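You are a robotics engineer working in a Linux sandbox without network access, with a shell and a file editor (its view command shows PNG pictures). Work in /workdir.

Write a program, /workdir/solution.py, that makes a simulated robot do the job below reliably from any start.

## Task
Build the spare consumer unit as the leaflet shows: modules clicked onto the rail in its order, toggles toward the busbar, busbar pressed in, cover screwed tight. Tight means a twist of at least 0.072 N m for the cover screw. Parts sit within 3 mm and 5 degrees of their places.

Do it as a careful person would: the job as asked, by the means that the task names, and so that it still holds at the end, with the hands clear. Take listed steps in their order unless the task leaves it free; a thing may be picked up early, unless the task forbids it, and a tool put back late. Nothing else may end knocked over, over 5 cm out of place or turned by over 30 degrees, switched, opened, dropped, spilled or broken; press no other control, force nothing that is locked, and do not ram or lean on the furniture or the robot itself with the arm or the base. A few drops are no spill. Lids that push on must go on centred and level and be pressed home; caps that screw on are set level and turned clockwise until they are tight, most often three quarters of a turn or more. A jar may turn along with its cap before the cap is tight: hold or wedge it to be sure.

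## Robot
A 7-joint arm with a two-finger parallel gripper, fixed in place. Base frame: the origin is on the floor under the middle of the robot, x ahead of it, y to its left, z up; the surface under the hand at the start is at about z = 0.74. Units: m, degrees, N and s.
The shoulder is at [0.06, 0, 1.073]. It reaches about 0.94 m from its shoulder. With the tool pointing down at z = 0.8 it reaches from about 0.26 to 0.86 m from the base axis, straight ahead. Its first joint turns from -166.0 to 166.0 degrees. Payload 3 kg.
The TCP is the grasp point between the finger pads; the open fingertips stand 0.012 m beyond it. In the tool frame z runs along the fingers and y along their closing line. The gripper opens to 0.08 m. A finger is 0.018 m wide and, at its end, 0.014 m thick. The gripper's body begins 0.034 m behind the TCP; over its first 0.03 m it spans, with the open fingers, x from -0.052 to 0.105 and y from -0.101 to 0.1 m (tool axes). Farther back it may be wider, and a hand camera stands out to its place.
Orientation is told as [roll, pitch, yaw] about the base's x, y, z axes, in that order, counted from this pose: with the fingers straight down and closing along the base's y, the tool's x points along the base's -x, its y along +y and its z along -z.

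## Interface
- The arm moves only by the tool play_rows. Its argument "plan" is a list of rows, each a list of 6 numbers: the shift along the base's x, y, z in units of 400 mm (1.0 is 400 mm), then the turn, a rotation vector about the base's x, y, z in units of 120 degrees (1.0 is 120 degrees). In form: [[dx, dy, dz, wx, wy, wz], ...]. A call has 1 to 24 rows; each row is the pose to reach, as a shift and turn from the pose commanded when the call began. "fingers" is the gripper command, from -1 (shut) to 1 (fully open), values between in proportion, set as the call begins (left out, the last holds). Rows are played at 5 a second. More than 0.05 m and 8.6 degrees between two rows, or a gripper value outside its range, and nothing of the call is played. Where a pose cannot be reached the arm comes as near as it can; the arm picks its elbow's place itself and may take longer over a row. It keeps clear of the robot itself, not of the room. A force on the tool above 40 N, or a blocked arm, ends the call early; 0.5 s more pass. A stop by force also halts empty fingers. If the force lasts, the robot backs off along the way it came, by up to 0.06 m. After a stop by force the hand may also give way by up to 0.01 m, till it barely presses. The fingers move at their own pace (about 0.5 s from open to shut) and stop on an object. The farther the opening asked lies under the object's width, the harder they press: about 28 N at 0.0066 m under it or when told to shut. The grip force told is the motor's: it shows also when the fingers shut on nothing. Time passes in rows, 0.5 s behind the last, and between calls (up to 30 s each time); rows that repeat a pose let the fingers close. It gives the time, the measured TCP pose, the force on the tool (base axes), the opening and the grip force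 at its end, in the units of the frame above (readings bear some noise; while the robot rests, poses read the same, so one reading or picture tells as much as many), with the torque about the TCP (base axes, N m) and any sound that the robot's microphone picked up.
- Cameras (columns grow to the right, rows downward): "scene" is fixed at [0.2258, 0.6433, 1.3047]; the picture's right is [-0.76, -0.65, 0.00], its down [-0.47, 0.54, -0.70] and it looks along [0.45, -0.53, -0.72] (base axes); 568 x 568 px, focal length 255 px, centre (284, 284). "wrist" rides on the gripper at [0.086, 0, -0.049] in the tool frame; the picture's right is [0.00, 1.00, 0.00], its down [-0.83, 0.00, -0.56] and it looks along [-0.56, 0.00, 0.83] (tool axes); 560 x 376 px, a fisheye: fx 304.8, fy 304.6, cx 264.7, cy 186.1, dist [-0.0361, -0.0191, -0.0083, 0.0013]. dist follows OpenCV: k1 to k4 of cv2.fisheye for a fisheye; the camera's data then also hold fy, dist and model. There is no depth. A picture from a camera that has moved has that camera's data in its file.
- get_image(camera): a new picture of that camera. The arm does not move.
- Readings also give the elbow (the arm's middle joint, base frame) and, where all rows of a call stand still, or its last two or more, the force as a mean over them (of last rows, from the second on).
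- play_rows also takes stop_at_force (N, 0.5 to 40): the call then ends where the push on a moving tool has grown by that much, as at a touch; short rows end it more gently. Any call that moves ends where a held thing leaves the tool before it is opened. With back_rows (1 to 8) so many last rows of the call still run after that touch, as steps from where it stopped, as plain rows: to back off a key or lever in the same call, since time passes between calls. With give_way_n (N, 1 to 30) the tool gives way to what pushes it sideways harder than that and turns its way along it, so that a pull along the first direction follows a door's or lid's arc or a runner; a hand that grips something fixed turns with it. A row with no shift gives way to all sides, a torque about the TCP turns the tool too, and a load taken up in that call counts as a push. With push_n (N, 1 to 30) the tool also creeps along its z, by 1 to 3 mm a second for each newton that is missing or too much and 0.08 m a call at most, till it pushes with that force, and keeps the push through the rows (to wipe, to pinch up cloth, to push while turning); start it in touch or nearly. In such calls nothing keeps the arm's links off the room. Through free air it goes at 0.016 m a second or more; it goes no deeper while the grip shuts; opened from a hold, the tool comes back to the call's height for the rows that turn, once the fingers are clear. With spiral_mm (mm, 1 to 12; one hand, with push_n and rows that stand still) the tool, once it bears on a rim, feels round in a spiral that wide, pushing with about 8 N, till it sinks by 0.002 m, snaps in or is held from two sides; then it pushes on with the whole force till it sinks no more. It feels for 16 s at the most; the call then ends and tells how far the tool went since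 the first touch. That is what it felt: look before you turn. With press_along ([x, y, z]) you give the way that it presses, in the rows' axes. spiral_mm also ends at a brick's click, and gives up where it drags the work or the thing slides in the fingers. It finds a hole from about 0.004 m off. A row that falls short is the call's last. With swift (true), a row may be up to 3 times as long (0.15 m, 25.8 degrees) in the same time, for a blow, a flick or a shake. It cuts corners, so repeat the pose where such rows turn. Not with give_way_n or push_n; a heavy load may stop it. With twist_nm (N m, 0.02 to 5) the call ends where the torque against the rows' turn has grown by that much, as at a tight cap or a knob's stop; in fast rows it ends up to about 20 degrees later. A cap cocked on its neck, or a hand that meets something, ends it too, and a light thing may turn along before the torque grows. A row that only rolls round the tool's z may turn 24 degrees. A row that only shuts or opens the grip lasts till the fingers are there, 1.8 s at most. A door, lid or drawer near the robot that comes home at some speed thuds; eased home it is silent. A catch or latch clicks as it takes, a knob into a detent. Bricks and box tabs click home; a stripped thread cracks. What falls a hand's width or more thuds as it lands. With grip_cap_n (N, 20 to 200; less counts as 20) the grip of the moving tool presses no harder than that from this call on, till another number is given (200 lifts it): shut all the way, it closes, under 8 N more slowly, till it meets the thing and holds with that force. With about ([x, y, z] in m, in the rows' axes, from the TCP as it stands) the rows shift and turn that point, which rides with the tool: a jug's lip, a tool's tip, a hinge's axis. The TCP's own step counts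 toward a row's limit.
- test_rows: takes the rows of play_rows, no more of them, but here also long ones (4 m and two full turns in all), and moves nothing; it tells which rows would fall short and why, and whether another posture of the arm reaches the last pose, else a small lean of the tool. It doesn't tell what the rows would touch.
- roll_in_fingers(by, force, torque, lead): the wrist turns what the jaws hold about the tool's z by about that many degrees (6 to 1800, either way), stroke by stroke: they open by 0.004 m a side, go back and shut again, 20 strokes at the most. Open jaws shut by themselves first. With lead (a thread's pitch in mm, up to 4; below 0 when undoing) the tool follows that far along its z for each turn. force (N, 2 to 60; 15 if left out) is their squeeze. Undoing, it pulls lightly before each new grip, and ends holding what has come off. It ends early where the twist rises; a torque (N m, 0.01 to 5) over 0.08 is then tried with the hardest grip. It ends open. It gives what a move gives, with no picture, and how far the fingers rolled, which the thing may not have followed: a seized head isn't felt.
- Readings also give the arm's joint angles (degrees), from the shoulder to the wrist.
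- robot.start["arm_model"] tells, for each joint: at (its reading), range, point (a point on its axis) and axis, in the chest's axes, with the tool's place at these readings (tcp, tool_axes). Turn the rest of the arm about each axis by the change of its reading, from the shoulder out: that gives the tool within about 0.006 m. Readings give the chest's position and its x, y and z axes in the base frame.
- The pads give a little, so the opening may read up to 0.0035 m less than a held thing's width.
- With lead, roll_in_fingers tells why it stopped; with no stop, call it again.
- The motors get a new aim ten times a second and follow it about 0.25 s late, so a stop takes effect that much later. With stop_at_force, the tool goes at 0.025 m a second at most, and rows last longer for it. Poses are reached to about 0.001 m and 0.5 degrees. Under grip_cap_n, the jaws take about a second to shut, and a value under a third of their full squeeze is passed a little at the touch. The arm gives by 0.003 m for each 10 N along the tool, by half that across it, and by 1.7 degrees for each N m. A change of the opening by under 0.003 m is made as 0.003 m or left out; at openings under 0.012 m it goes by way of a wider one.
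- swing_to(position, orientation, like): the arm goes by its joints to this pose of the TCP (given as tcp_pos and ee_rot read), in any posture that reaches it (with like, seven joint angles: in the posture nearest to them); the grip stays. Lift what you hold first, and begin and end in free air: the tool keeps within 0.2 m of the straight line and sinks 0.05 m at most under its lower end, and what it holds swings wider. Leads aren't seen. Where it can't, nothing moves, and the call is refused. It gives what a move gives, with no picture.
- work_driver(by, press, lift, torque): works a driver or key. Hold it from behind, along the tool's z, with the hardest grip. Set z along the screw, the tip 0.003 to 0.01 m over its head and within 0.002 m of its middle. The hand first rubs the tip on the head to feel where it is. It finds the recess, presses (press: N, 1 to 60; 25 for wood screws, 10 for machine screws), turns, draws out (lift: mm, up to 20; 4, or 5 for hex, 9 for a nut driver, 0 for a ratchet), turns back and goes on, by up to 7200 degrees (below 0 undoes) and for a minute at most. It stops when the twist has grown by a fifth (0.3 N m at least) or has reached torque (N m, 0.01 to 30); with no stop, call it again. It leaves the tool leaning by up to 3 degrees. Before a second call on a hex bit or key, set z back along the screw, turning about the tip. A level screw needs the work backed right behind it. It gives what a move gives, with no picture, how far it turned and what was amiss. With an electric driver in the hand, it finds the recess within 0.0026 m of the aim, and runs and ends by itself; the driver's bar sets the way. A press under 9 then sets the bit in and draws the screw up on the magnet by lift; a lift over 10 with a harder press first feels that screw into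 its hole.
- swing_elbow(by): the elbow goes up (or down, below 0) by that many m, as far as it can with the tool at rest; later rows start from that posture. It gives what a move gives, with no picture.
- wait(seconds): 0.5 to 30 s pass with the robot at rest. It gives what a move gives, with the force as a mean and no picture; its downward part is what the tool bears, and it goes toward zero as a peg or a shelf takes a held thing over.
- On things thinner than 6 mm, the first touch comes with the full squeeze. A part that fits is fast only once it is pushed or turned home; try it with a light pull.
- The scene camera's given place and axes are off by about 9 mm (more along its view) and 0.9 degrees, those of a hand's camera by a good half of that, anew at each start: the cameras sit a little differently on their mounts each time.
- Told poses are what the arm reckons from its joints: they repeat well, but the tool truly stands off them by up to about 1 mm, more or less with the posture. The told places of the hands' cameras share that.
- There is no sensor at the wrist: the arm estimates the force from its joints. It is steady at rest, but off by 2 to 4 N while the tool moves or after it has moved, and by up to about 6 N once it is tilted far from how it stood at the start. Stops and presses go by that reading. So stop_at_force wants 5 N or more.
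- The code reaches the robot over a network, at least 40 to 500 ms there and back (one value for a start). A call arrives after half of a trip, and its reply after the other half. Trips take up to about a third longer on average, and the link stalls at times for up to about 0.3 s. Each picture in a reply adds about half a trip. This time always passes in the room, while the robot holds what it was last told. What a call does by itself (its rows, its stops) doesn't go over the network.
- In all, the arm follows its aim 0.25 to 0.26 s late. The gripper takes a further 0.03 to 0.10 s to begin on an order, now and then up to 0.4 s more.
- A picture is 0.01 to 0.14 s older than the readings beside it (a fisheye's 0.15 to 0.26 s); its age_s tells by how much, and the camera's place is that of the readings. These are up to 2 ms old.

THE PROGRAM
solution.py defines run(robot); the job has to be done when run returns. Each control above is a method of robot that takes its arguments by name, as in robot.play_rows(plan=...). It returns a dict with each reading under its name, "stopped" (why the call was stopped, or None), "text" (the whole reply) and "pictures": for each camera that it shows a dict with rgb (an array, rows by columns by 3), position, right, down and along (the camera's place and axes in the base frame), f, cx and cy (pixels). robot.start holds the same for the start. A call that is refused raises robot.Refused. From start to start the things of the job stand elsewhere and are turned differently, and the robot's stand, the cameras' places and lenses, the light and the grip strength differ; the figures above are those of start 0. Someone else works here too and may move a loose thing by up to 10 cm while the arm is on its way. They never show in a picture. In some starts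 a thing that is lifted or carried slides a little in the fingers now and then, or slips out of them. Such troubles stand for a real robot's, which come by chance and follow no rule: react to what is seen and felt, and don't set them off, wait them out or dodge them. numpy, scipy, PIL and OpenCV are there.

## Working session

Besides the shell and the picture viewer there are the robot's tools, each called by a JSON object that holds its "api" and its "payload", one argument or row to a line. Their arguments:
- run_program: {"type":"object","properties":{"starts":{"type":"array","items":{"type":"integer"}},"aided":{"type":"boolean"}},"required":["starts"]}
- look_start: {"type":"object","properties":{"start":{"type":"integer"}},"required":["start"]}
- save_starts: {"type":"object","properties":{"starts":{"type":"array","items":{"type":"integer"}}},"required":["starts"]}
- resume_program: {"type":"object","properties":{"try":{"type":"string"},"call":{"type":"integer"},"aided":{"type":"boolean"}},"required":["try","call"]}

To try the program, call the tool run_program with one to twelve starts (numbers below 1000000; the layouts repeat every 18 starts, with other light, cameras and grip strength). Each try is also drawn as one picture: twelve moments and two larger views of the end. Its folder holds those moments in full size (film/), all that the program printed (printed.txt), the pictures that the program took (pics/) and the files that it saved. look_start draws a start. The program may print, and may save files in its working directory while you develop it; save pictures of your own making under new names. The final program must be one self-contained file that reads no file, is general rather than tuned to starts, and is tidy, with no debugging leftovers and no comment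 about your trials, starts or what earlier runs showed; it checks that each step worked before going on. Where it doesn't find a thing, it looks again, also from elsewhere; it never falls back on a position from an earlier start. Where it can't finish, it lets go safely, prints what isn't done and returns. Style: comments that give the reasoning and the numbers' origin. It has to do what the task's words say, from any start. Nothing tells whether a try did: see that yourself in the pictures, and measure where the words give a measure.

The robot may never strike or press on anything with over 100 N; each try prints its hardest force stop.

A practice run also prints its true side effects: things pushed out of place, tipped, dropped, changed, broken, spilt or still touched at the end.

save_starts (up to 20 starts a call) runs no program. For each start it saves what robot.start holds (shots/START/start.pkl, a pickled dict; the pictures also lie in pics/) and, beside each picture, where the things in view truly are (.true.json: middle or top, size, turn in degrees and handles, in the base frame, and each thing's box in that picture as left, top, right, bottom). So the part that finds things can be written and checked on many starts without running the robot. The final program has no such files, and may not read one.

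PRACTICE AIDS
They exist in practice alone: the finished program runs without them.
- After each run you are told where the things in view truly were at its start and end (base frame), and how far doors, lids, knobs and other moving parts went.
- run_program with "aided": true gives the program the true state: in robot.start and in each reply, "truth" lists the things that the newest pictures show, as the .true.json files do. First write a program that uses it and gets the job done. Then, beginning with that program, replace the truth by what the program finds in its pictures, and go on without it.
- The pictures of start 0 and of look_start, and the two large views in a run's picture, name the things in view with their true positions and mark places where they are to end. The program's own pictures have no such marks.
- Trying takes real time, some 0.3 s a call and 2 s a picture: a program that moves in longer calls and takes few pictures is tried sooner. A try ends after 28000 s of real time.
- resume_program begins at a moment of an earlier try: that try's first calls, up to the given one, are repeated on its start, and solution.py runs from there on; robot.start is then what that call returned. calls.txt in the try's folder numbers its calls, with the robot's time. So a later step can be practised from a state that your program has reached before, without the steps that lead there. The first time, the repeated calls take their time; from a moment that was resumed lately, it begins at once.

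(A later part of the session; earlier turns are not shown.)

```bash
cd /workdir; grep -n -E "screw|Trouble|TROUBLE" runs/034_start45/log.txt | grep -v "tip \[" | sed -n '1,200p' | awk -F'[[s]' '$2>1150' | cut -c1-150 | head -40
```

```text
389:[1250s v137] peck TROUBLE the screw doesn't find its hole
390:[1250s v137] insert TROUBLE the screw doesn't find its hole
391:[1250s v137] set_screw TROUBLE the screw doesn't find its hole
396:[1280s v139]   screw 1 0.89 (-145.8,370.1,3.7) up[-0.0, 0.99, 0.16] yaw-91.4
397:[1285s v140]   screw 2 0.87 (-146.2,370.1,3.7) up[-0.0, 0.99, 0.16] yaw-91.5
398:[1285s v140] move cover screw (-146.2,370.1,3.7) up[-0.0, 0.99, 0.16] yaw-91.5 (-156.6,370.3,15.9) y178 p50 -> (0.6,112.6,76.0) up[0.0, -0.0, 1.0]
400:[1291s v141]   screw 3 0.85 (-146.1,369.5,3.7) up[-0.0, 0.99, 0.16] yaw-91.0
451:[1391s v142] peck TROUBLE the screw doesn't find its hole
452:[1391s v142] insert TROUBLE the screw doesn't find its hole
453:[1391s v142] set_screw TROUBLE the screw doesn't find its hole
457:[1420s v144]   screw 1 0.9 (-149.5,374.1,3.7) up[-0.0, 0.99, 0.16] yaw-107.6
458:[1424s v145]   screw 2 0.86 (-150.2,373.9,3.7) up[-0.0, 0.99, 0.16] yaw-107.1
459:[1424s v145] move cover screw (-150.2,373.9,3.7) up[-0.0, 0.99, 0.16] yaw-107.1 (-160.2,376.9,15.9) y163 p50 -> (0.6,112.7,76.0) up[-0.0, -0.0, 1.
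460:[1430s v146]   screw 3 0.86 (-150.2,373.6,3.7) up[-0.0, 0.99, 0.16] yaw-106.7
466:[1447s v146] move TROUBLE stopped in row 5: the held thing left the tool; the commanded pose is now the measured one
467:[1447s v146] travel TROUBLE stopped in row 5: the held thing left the tool; the commanded pose is now the measured one
468:[1447s v146] insert TROUBLE stopped in row 5: the held thing left the tool; the commanded pose is now the measured one
469:[1447s v146] set_screw TROUBLE stopped in row 5: the held thing left the tool; the commanded pose is now the measured one
470:[1467s v151]   screw 1 0.84 (24.8,158.2,3.7) up[-0.0, 0.99, 0.16] yaw-102.6
471:[1471s v152]   screw 2 0.42 (26.0,159.8,3.7) up[-0.0, 0.99, 0.16] yaw-102.3
472:[1475s v153]   screw 1 0.76 (8.8,112.8,75.7) up[-0.0, 0.99, 0.16] yaw-96.7
473:[1480s v154]   screw 2 0.64 (0.9,112.3,74.1) up[-0.0, -0.0, 1.0] yaw-0.0
474:[1488s v155]   screw 3 0.6 (1.2,114.1,72.6) up[-0.0, -0.0, 1.0] yaw-0.0
475:[1497s v156]   screw 4 0.66 (1.1,112.8,73.1) up[-0.0, -0.0, 1.0] yaw-0.0
477:[1506s v158]   screw 1 0.72 (3.3,113.0,68.7) up[-0.0, -0.0, 1.0] yaw-0.0
478:[1510s v159]   screw 2 0.69 (0.8,112.2,74.7) up[-0.0, -0.0, 1.0] yaw-0.0
479:[1518s v160]   screw 3 0.61 (1.7,114.4,72.9) up[-0.0, -0.0, 1.0] yaw-0.0
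480:[1527s v161]   screw 4 0.67 (1.3,113.1,73.1) up[-0.0, -0.0, 1.0] yaw-0.0
481:[1527s v161] move cover screw (1.3,113.1,73.1) up[-0.0, -0.0, 1.0] yaw15.0 (1.3,113.1,90.9) y-75 p-0 -> (0.6,112.7,76.0) up[-0.0, -0.0, 1.0] yaw44
482:[1538s v162]   screw 5 0.63 (1.5,116.9,72.3) up[-0.0, -0.0, 1.0] yaw-0.0
484:[1538s v162] move cover screw (1.5,116.9,72.3) up[-0.0, -0.0, 1.0] yaw15.0 (1.5,116.9,90.1) y-75 p-0 -> (0.6,112.7,76.0) up[-0.0, -0.0, 1.0] yaw44
485:[1542s v163]   screw 5 0.63 (0.3,114.8,72.3) up[-0.0, -0.0, 1.0] yaw-0.0
489:[1552s v163] move TROUBLE stopped in row 4: the held thing left the tool; the commanded pose is now the measured one
490:[1552s v163] take TROUBLE stopped in row 4: the held thing left the tool; the commanded pose is now the measured one
491:[1552s v163] insert TROUBLE stopped in row 4: the held thing left the tool; the commanded pose is now the measured one
492:[1552s v163] set_screw TROUBLE stopped in row 4: the held thing left the tool; the commanded pose is now the measured one
493:[1569s v167] gone ['screwdriver']
494:[1569s v167] find screwdriver 0.15 (158.9,11.4,43.8) up[-0.01, 0.97, 0.24] yaw40.8
495:[1574s v168]   screw 1 0.89 (25.2,158.0,3.7) up[-0.0, 0.99, 0.16] yaw-101.6
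496:[1577s v169]   screw 2 0.45 (23.2,157.2,3.7) up[-0.0, 0.99, 0.16] yaw-100.9
```

```bash
cd /workdir; cat dev/v2.py; grep -n -E "screw [0-9]|DONE set_screw|DONE mount_cover" runs/034_start45/log.txt | sed -n '1,200p' | awk -F'[[s]' '$2>1000 && $2<1260' | cut -c1-110; grep -h -E "screw [0-9].*,(-?11[0-9]\.[0-9]),7" runs/034_start36/log.txt runs/034_start41/log.txt | cut -c1-90
```

```text
"""v2.py run:n:x,y,z ... crops round a board-frame point"""
from off import *
ims=[]
for a in sys.argv[1:]:
    run,ns,p=a.split(':'); p=np.array(p.split(','),float)*MM
    for n in ns.split(','):
        b,v=loadstate(run,int(n)); u=v.project(carry(b.frame,p)).astype(int)
        im=np.pad(v.raw,((50,50),(50,50),(0,0)))[u[1]:u[1]+100,u[0]:u[0]+100]
        im=np.ascontiguousarray(cv2.resize(im,(300,300),interpolation=cv2.INTER_CUBIC)[::-1,::-1]); cv2.putText(im,n,(4,18),0,.6,(0,255,0),2); ims.append(im)
while len(ims)%5: ims.append(0*ims[0])
cv2.imwrite('/workdir/pics/a.png',np.vstack([np.hstack(ims[i:i+5]) for i in range(0,len(ims),5)])[:,:,::-1])
288:[1005s v117]   screw 3 0.55 (0.8,115.0,73.4) up[-0.0, -0.0, 1.0] yaw-0.0
291:[1014s v119]   screw 1 0.75 (9.1,112.3,75.7) up[-0.0, 0.99, 0.16] yaw-99.6
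292:[1019s v120]   screw 2 0.62 (0.7,111.9,74.7) up[-0.0, -0.0, 1.0] yaw-0.0
293:[1027s v121]   screw 3 0.56 (1.2,114.3,72.8) up[-0.0, -0.0, 1.0] yaw-0.0
294:[1046s v126]   screw 1 0.89 (-145.2,90.2,3.7) up[-0.0, 0.99, 0.16] yaw41.1
295:[1050s v127]   screw 2 0.88 (-145.6,90.5,3.7) up[-0.0, 0.99, 0.16] yaw39.7
296:[1056s v129]   screw 1 0.9 (-145.3,90.0,3.7) up[-0.0, 0.99, 0.16] yaw40.0
297:[1060s v130]   screw 2 0.89 (-145.3,90.4,3.7) up[-0.0, 0.99, 0.16] yaw39.6
299:[1066s v131]   screw 3 0.88 (-146.0,89.9,3.7) up[-0.0, 0.99, 0.16] yaw40.3
306:[1100s v134]   screw 1 0.92 (-140.3,249.2,3.7) up[-0.0, 0.99, 0.16] yaw-122.5
307:[1104s v135]   screw 2 0.89 (-140.5,249.3,3.7) up[-0.0, 0.99, 0.16] yaw-122.0
309:[1108s v136]   screw 3 0.89 (-140.7,248.8,3.7) up[-0.0, 0.99, 0.16] yaw-121.8
[1194s v102]   screw 2 0.69 (0.6,112.7,73.7) up[0.0, 0.0, 1.0] yaw-0.0
[1203s v103]   screw 3 0.6 (-0.7,115.3,72.8) up[0.0, 0.0, 1.0] yaw-0.0
[1221s v106]   screw 2 0.71 (0.7,113.1,71.7) up[0.0, 0.0, 1.0] yaw-0.0
[1230s v107]   screw 3 0.61 (-0.3,114.1,70.4) up[0.0, 0.0, 1.0] yaw-0.0
[1241s v108]   screw 4 0.67 (0.2,114.0,70.7) up[0.0, 0.0, 1.0] yaw-0.0
[1248s v109]   screw 5 0.66 (0.6,113.1,71.9) up[0.0, 0.0, 1.0] yaw-0.0
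[1286s v111]   screw 1 0.72 (-1.2,113.5,78.0) up[0.0, 0.0, 1.0] yaw-0.0
[1292s v112]   screw 2 0.75 (-0.3,113.3,71.5) up[0.0, 0.0, 1.0] yaw-0.0
[1413s v123]   screw 1 0.77 (-0.7,-112.9,77.8) up[0.0, 0.0, 1.0] yaw-0.0
[1418s v124]   screw 2 0.69 (0.1,-114.0,73.7) up[0.0, 0.0, 1.0] yaw-0.0
[1427s v125]   screw 3 0.72 (-0.1,-112.6,70.1) up[0.0, 0.0, 1.0] yaw-0.0
[1438s v126]   screw 4 0.7 (-0.1,-112.7,70.7) up[0.0, 0.0, 1.0] yaw-0.0
[1088s v98]   screw 2 0.69 (1.6,112.8,72.6) up[0.0, -0.0, 1.0] yaw-0.0
[1097s v99]   screw 3 0.64 (1.0,113.8,72.7) up[0.0, -0.0, 1.0] yaw-0.0
[1108s v100]   screw 4 0.69 (1.8,113.5,72.6) up[0.0, -0.0, 1.0] yaw-0.0
[1286s v115]   screw 2 0.66 (0.9,-113.5,73.1) up[0.0, 0.19, 0.98] yaw144.9
[1296s v116]   screw 3 0.67 (1.1,-112.9,70.7) up[0.0, -0.0, 1.0] yaw-0.0
[1308s v117]   screw 4 0.72 (1.1,-113.0,71.1) up[0.0, -0.0, 1.0] yaw-0.0
```

```bash
cd /workdir; export OMP_NUM_THREADS=1; ./o v2.py 034_start45:115,116,117,137,142:0,113,76 034_start36:101,102,103,111,112:0,113,76 034_start41:97,98,99,100:0,113,76
```

```text
(no output)
```

View /workdir/pics/a.png

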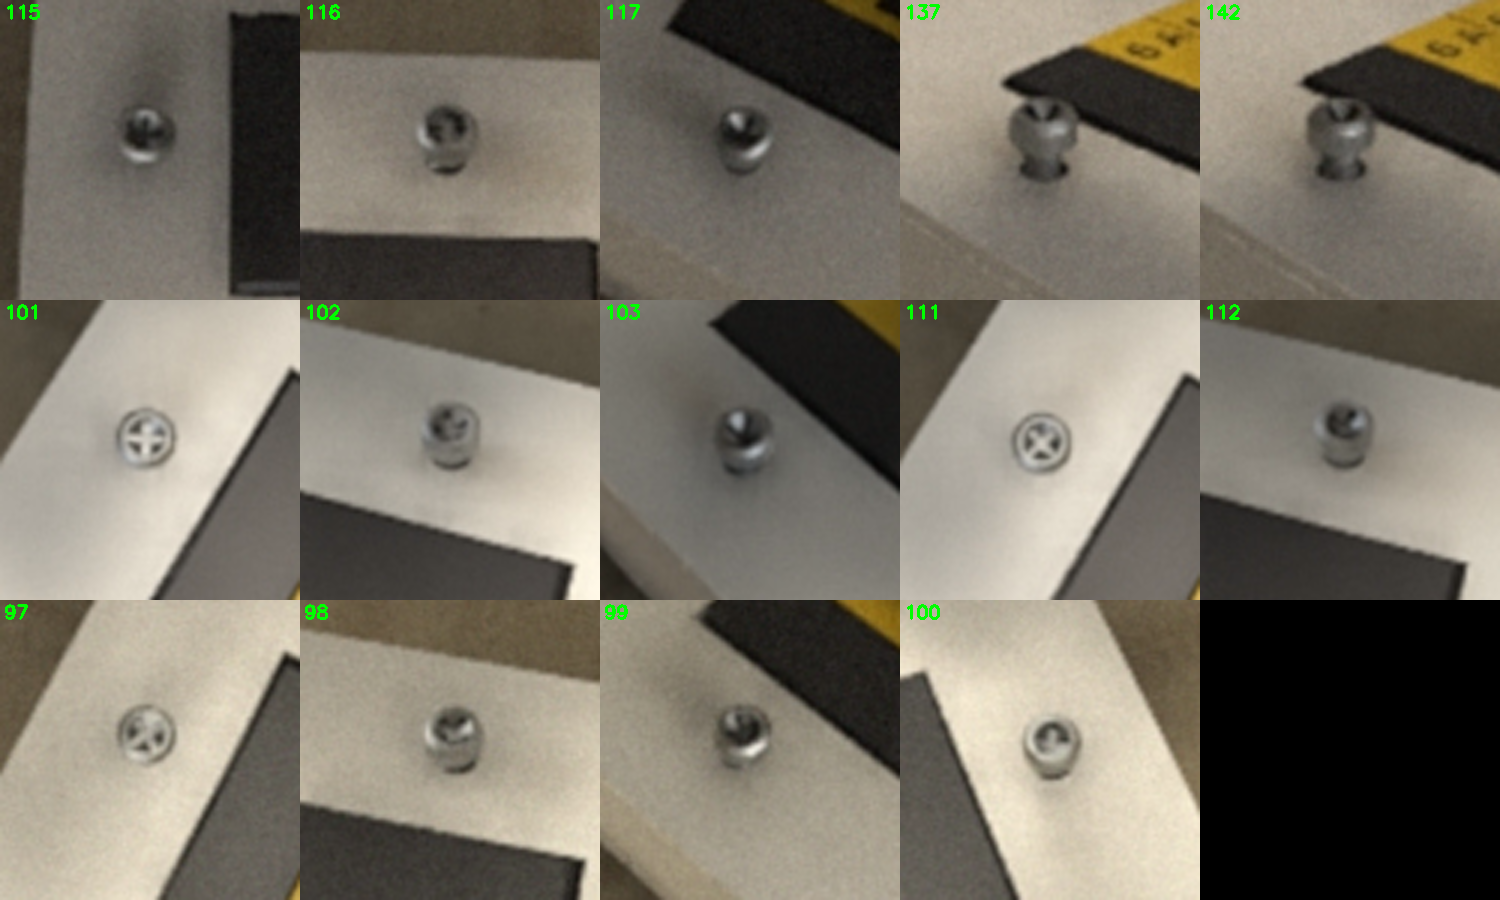

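```bash
cd /workdir; export OMP_NUM_THREADS=1; for r in 034_start38 034_start44; do grep -E "screw" runs/$r/log.txt | grep -v "tip \[" | grep -B6 -m1 "has moved" | cut -c1-190; done;  grep -E "screw" runs/034_start47/log.txt | grep -v "tip \[" | cut -c1-190 | sed -n '1,24p'
```

```text
[124s v26]   screw 1 0.82 (103.8,-74.1,-4.7) up[-0.0, 0.73, -0.69] yaw54.5
[127s v27]   screw 2 0.8 (102.4,-73.7,-3.5) up[-0.0, 0.72, -0.69] yaw55.9
[133s v28]   screw 3 0.77 (104.4,-72.8,-7.9) up[-0.0, 0.74, 0.67] yaw10.0
[142s v29]   screw 4 0.76 (103.7,-72.0,-7.1) up[-0.0, 0.9, 0.43] yaw19.5
[142s v29] move cover screw (103.7,-72.0,-7.1) up[-0.0, 0.9, 0.43] yaw19.5 (109.0,-71.1,3.7) y-0 p-4 -> (-150.0,-120.0,8.0) up[-0.0, 0.9, 0.43] yaw49.5 (-145.9,-116.6,18.7) y30 p-4 w19 cost 
[153s v30]   screw 5 0.59 (101.5,-69.9,-8.3) up[-0.0, 0.99, 0.16] yaw26.3
[153s v30] take TROUBLE the cover screw has moved
[1054s v129]   screw 2 0.91 (-92.4,-79.4,3.7) up[0.0, 0.99, 0.16] yaw143.8
[1058s v130]   measure screwdriver 1 0.26 (-115.6,-296.1,13.2) up[0.0, 1.0, 0.05] yaw179.9
[1060s v131]   screw 1 0.88 (-92.2,-79.7,9.1) up[0.0, 0.87, 0.49] yaw147.7
[1064s v132]   screw 2 0.9 (-92.3,-79.9,3.7) up[0.0, 0.99, 0.16] yaw142.3
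[1064s v132] move cover screw (-92.3,-79.9,3.7) up[0.0, 0.99, 0.16] yaw142.3 (-93.3,-79.9,15.1) y180 p20 -> (10.0,-240.0,5.7) up[0.0, 0.99, 0.16] yaw-157.7 (9.5,-240.8,17.1) y-120 p20 w19 co
[1072s v133]   screw 3 0.6 (-91.9,-79.6,3.7) up[0.0, 0.99, 0.16] yaw143.8
[1072s v133] take TROUBLE the cover screw has moved
[79s v19] find screwdriver 0.26 (-115.5,-295.5,13.2) up[0.0, 1.0, 0.05] yaw179.5
[112s v20]   screw 1 0.47 (-164.8,36.3,3.7) up[-0.0, 0.99, 0.16] yaw-9.7
[117s v21]   screw 2 0.54 (-144.1,42.7,5.4) up[-0.0, 0.42, -0.91] yaw125.3
[123s v22]   screw 1 0.66 (-150.2,402.7,10.3) up[0.0, 0.49, 0.87] yaw-32.3
[128s v23]   screw 2 0.63 (-152.4,406.0,4.9) up[-0.0, 0.28, -0.96] yaw126.4
[136s v24]   screw 3 0.38 (-148.8,395.8,6.0) up[0.0, 0.21, -0.98] yaw151.4
[142s v25]   screw 1 0.55 (-12.3,406.8,10.7) up[-0.0, 0.99, 0.16] yaw120.2
[146s v26]   screw 2 0.44 (-17.1,401.3,24.2) up[0.0, 0.89, 0.45] yaw-31.8
[153s v27]   screw 1 0.85 (-203.8,-295.0,-0.4) up[0.0, 0.64, -0.77] yaw-137.8
[158s v28]   screw 2 0.81 (-203.5,-295.3,-2.3) up[0.0, 0.73, -0.68] yaw-141.1
[166s v29]   screw 3 0.83 (-203.3,-295.7,-2.0) up[0.0, 0.75, -0.66] yaw-140.1
[176s v30]   screw 4 0.83 (-203.6,-295.6,-2.0) up[0.0, 0.77, -0.64] yaw-141.0
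[183s v31]   screw 1 0.66 (-99.4,395.1,-8.3) up[0.0, 0.99, 0.16] yaw-84.9
[189s v32]   screw 2 0.46 (-103.8,393.9,0.7) up[0.0, 0.83, 0.56] yaw-82.6
[192s v33]   screw 1 0.55 (-126.1,399.1,10.7) up[0.0, 0.99, 0.16] yaw-93.4
[195s v34]   screw 2 0.41 (-124.3,400.2,7.1) up[0.0, 0.69, 0.72] yaw-81.0
[207s v35]   measure screwdriver 1 0.24 (-116.6,-295.1,13.2) up[0.0, 1.0, 0.05] yaw180.0
[210s v36]   screw 1 0.85 (-203.7,-295.3,1.5) up[0.0, 0.7, -0.71] yaw-140.1
[214s v37]   screw 2 0.83 (-203.4,-295.5,-2.9) up[0.0, 0.77, -0.64] yaw-140.9
[222s v38]   screw 3 0.84 (-203.4,-295.8,-2.1) up[0.0, 0.76, -0.65] yaw-139.7
[233s v39]   screw 4 0.84 (-203.6,-295.5,-2.1) up[0.0, 0.77, -0.63] yaw-140.3
[233s v39] move cover screw (-203.6,-295.5,-2.1) up[0.0, 0.77, -0.63] yaw-140.3 (-209.6,-295.5,0.8) y-180 p-0 -> (-190.0,-480.0,-1.0) up[0.0, 0.77, -0.63] yaw-170.3 (-195.2,-477.0,2.0) y150 
[241s v40]   screw 5 0.84 (-203.6,-295.7,-1.8) up[0.0, 0.79, -0.61] yaw-139.4
[1006s v111]   measure screwdriver 1 0.29 (-115.2,-296.0,13.2) up[0.0, 1.0, 0.05] yaw-179.0
```

```bash
cd /workdir; export OMP_NUM_THREADS=1; ./o v2.py 034_start38:26,27,28,29,30:103,-72,-7 034_start44:131,132,133:-92,-80,4 034_start47:20,21:-160,38,4; grep -E "screw|TROUBLE|posture|leant" runs/034_start47/log.txt | grep -v "tip \[" | cut -c1-200 | sed -n '25,44p'
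```

```text
[326s v46]     test (28.1,-510.9,55.7) y-120 p45 would fall short: row 2, 3, 4, 5 (row 2: the arm is stretched; short by 0.004 m and 5.0 degrees; another posture of the arm reaches the last pose) [19.
[326s v46]     test (28.1,-510.9,55.7) y-120 p45 would fall short: row 2, 3, 4, 5 (row 2: the arm is stretched; short by 0.003 m and 6.0 degrees; another posture of the arm reaches the last pose) [19.
[326s v46]     test (28.1,-510.9,55.7) y-120 p45 would fall short: row 2, 3, 4, 5 (row 2: the arm is stretched; short by 0.002 m and 6.0 degrees; another posture of the arm reaches the last pose) [19.
[326s v46]     test (28.1,-510.9,55.7) y-120 p45 would fall short: row 2, 3, 4, 5 (row 2: the arm is stretched; short by 0.003 m and 9.0 degrees; another posture of the arm reaches the last pose) [19.
[326s v46]     test (28.1,-510.9,55.7) y-120 p45 would fall short: row 2, 3, 4, 5, 6 (row 2: the arm is stretched; short by 0.005 m and 18.0 degrees; another posture of the arm reaches the last pose) 
[326s v46]     test (28.1,-510.9,55.7) y-120 p45 would fall short: row 1, 2, 3, 4, 5, 6, 7 (row 1: the arm is stretched; short by 0.059 m and 0.0 degrees; another posture of the arm reaches the last p
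[999s v110] lower_to TROUBLE the fingers met something on their way to the busbar
[999s v110] take TROUBLE the fingers met something on their way to the busbar
[999s v110] mount_busbar TROUBLE the fingers met something on their way to the busbar
[1006s v111]   measure screwdriver 1 0.29 (-115.2,-296.0,13.2) up[0.0, 1.0, 0.05] yaw-179.0
[1111s v120]   measure screwdriver 1 0.27 (-114.5,-295.0,13.2) up[-0.0, 1.0, 0.05] yaw179.9
[1164s v125]   screw 1 0.53 (-190.3,-481.5,-8.3) up[0.0, 0.99, 0.16] yaw-139.8
[1169s v126]   screw 2 0.62 (-188.9,-474.8,-8.3) up[0.0, 0.99, 0.16] yaw-55.6
[1176s v127]   screw 3 0.56 (-196.5,-482.9,-8.3) up[-0.0, 0.99, 0.16] yaw146.7
[1202s v132]   screw 1 0.55 (-189.2,-481.0,-8.3) up[0.0, 0.99, 0.16] yaw-128.2
[1207s v133]   screw 2 0.63 (-188.7,-475.1,-8.3) up[0.0, 0.99, 0.16] yaw-60.6
[1215s v134]   screw 3 0.55 (-196.4,-483.2,-8.3) up[-0.0, 0.99, 0.16] yaw150.4
[1220s v135]   screw 1 0.46 (-29.7,-465.0,-8.3) up[0.0, 0.99, 0.16] yaw-147.3
[1225s v136]   screw 2 0.49 (-28.5,-462.4,-8.3) up[0.0, 0.99, 0.16] yaw-89.9
[1297s v152]   screw 1 0.89 (-139.6,125.3,3.7) up[-0.0, 0.99, 0.16] yaw147.5
```

View /workdir/pics/a.png

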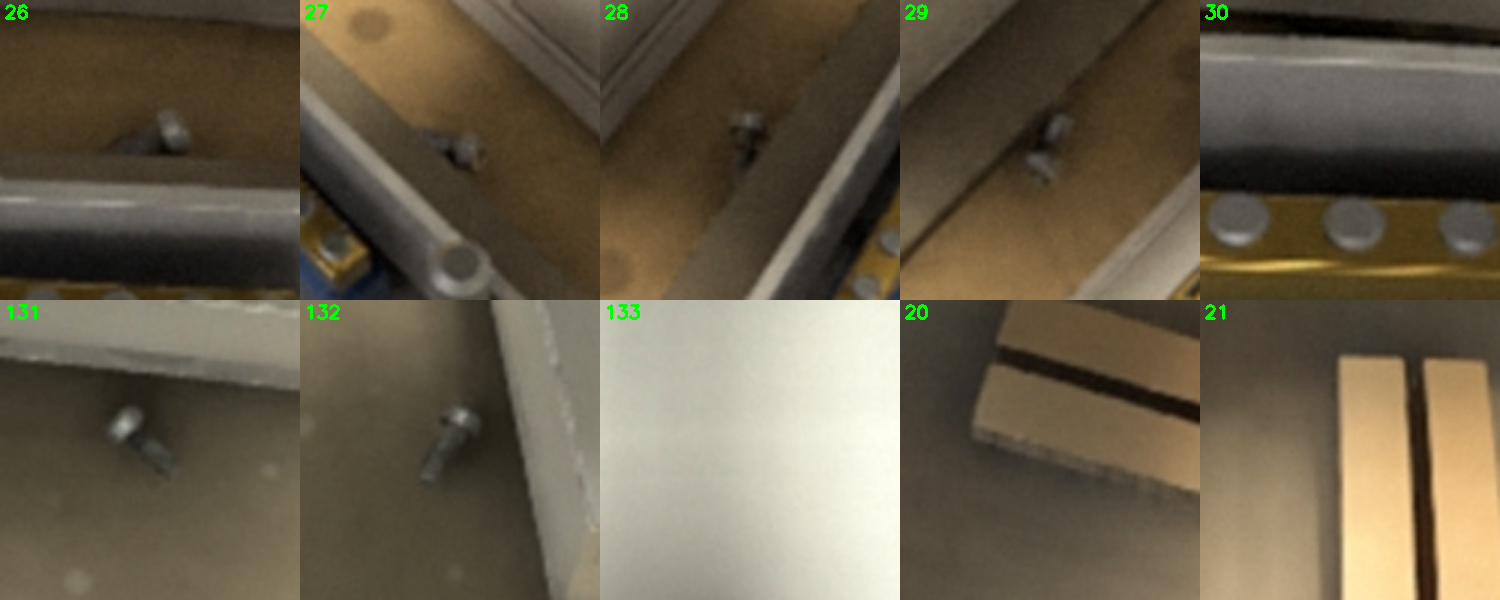

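```bash
cd /workdir; W=190 ./lg 034_start47 985 1030 "sighting|  measure|test"; W=190 ./lg 034_start47 1297 1360 "sighting|  measure|test" | head -24
```

```text
[986s v109] move busbar (-207.8,-103.6,2.1) up[-0.97, 0.13, -0.19] yaw-59.1 (-221.0,-110.5,8.0) y31 p-11 -> (-150.0,180.0,4.2) up[-1.0, -0.0, 0.0] yaw-120.0 (-161.6,186.7,13.0) y-30 p-0 w28 
[999s v110]   feel True (-222.1,-110.4,15.4) y30 p-12 F [ 1.6  0.1 -0.1]
[999s v110] lower_to TROUBLE the fingers met something on their way to the busbar
[999s v110] take TROUBLE the fingers met something on their way to the busbar
[999s v110] mount_busbar TROUBLE the fingers met something on their way to the busbar
[1003s v110] freed
[1006s v111] move busbar (-208.7,-103.5,2.1) up[-0.97, 0.12, -0.21] yaw-59.8 (-210.8,-103.5,10.6) y122 p7 -> (-140.0,240.0,4.2) up[-1.0, -0.0, 0.0] yaw-120.0 (-140.0,240.0,13.0) y60 p-0 w26 
[1018s v112]   feel False (-210.6,-103.6,11.1) y122 p7 F [ 2.1 -0.5  0. ]
[1022s v112]   lowered (-208.9,-103.4,2.4) up[-0.97, 0.13, -0.21] yaw-59.9 (-211.8,-103.1,11.1) y122 p8
[1025s v113] take True w 0.0253
[1029s v114] inspect 0.77 slid 1.9 [ 0.6 -0.4 -1.2] [-1.5  0.9  0.5]
[1297s v152]   screw 1 0.89 (-139.6,125.3,3.7) yaw147.5
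[1302s v153]   screw 2 0.89 (-139.6,126.2,3.7) yaw148.1
[1310s v155]   screw 1 0.91 (-139.5,125.5,3.7) yaw149.0
[1315s v156]   screw 2 0.9 (-139.7,126.0,3.7) yaw148.1
[1315s v156] move screw (-139.7,126.0,3.7) yaw148.1 (-144.6,130.1,13.1) y-40 p-2 -> (-140.0,300.0,5.7) yaw-1.9 (-133.8,298.9,15.1) y170 p-2 w19 cost 4.7 
[1325s v157]   screw 3 0.89 (-139.5,124.9,3.7) yaw148.2
[1328s v157]   feel False (-144.9,129.9,17.6) y-40 p-2 F [ 2.2 -0.1 -0.7]
[1333s v157]   feel True (-144.7,130.3,12.2) y-40 p-2 F [-0.5 -0.6  1.8]
[1336s v157]   lowered (-139.7,126.0,3.3) yaw148.1 (-144.4,130.0,12.3) y-40 p-2
[1339s v157] take True w 0.0172
[1348s v158] inspect 0.68 slid 0.3 [ 0.  0. -0.] [0. 0. 0.]
[1355s v158]   feel True (-140.7,291.7,4.6) yaw-1.7 F [ 0.2 -1.1 -0.1]
```

```bash
cd /workdir; W=250 ./lg 034_start47 1360 1440 "sighting|  measure|test" | head -14; grep -h "posture \[" runs/034_*/log.txt | sed 's/.*posture//' | sort | uniq -c | sort -rn | head -20
```

```text
[1367s v160]   screw 1 0.9 (-140.8,301.2,3.7) yaw-5.3
[1371s v161]   screw 2 0.88 (-141.4,301.5,3.7) yaw-5.2
[1371s v161] move screw (-141.4,301.5,3.7) yaw-5.2 (-142.4,291.1,15.9) y-95 p50 -> (0.6,113.3,76.0) yaw-45.0 (7.9,120.7,88.2) y-135 p-31 w8 cost 6.4 FINAL
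[1382s v161]     posture [36.0, 66.0, 48.0, 90.0, -163.0, -19.0, -91.0]
[1382s v162]   screw 3 0.87 (-141.0,300.7,3.7) yaw-6.1
[1383s v162]     ! the forearm leant on something, up to 18 N F [ 0.5 -0.1 -1.1] w 0.0163 q [35.5, 67.1, 48.1, 90.9, -163.1, -16.3, -92.2]
[1384s v162]     ! the forearm leant on something, up to 43 N / hardest press of base, trunk or arm so far: 42 N / stopped in row 2: the arm was blocked (forearm on something outside); the commanded pose is now the measured one F [-0.3  0.8  0.2] w 0
[1386s v162]     ! the forearm leant on something, up to 30 N / hardest press of base, trunk or arm so far: 42 N F [-0.4  0.4  0.7] w 0.0163 q [35.2, 67.4, 48.5, 90.7, -163.2, -16.0, -92.9]
[1387s v162]     ! the forearm leant on something, up to 22 N / hardest press of base, trunk or arm so far: 42 N F [-0.3  0.4  0. ] w 0.0163 q [35.5, 67.3, 48.3, 90.6, -163.0, -16.2, -92.7]
[1387s v162]   feel True (-137.8,291.8,55.6) y-96 p50 F [-0.3  0.4  0. ]
[1387s v162] lower_to TROUBLE the fingers met something on their way to the screw
[1387s v162] take TROUBLE the fingers met something on their way to the screw
[1387s v162] insert TROUBLE the fingers met something on their way to the screw
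[1387s v162] set_screw TROUBLE the fingers met something on their way to the screw
      2  [35.0, 66.0, 49.0, 92.0, -165.0, -17.0, -89.0]
      1  [86.0, 44.0, -63.0, 124.0, 56.0, 49.0, -14.0]
      1  [81.0, 48.0, 16.0, 96.0, -99.0, 44.0, -53.0]
      1  [81.0, 45.0, 18.0, 98.0, -96.0, 45.0, -55.0]
      1  [79.0, 48.0, 20.0, 97.0, -99.0, 47.0, -53.0]
      1  [49.0, 21.0, -3.0, 136.0, -121.0, 34.0, -24.0]
      1  [36.0, 66.0, 48.0, 91.0, -161.0, -17.0, -93.0]
      1  [36.0, 66.0, 48.0, 90.0, -163.0, -19.0, -91.0]
      1  [36.0, 17.0, 21.0, 142.0, -154.0, 22.0, -23.0]
      1  [35.0, 66.0, 49.0, 92.0, -165.0, -16.0, -89.0]
      1  [35.0, 66.0, 49.0, 91.0, -165.0, -18.0, -89.0]
      1  [124.0, 62.0, -63.0, 98.0, 34.0, 42.0, 58.0]
      1  [112.0, 73.0, -68.0, 134.0, 139.0, 20.0, -58.0]
      1  [-147.0, -23.0, 137.0, 140.0, 20.0, 52.0, -16.0]
      1  [-140.0, 14.0, 125.0, 155.0, -15.0, 51.0, 10.0]
      1  [-137.0, -38.0, 138.0, 99.0, 25.0, 85.0, -189.0]
      1  [-136.0, -6.0, 128.0, 164.0, -4.0, 15.0, -67.0]
      1  [-136.0, -6.0, 123.0, 138.0, 5.0, 55.0, -6.0]
      1  [-134.0, -10.0, 132.0, 161.0, 74.0, 11.0, -62.0]
      1  [-131.0, -9.0, 122.0, 161.0, 42.0, 21.0, 37.0]
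```

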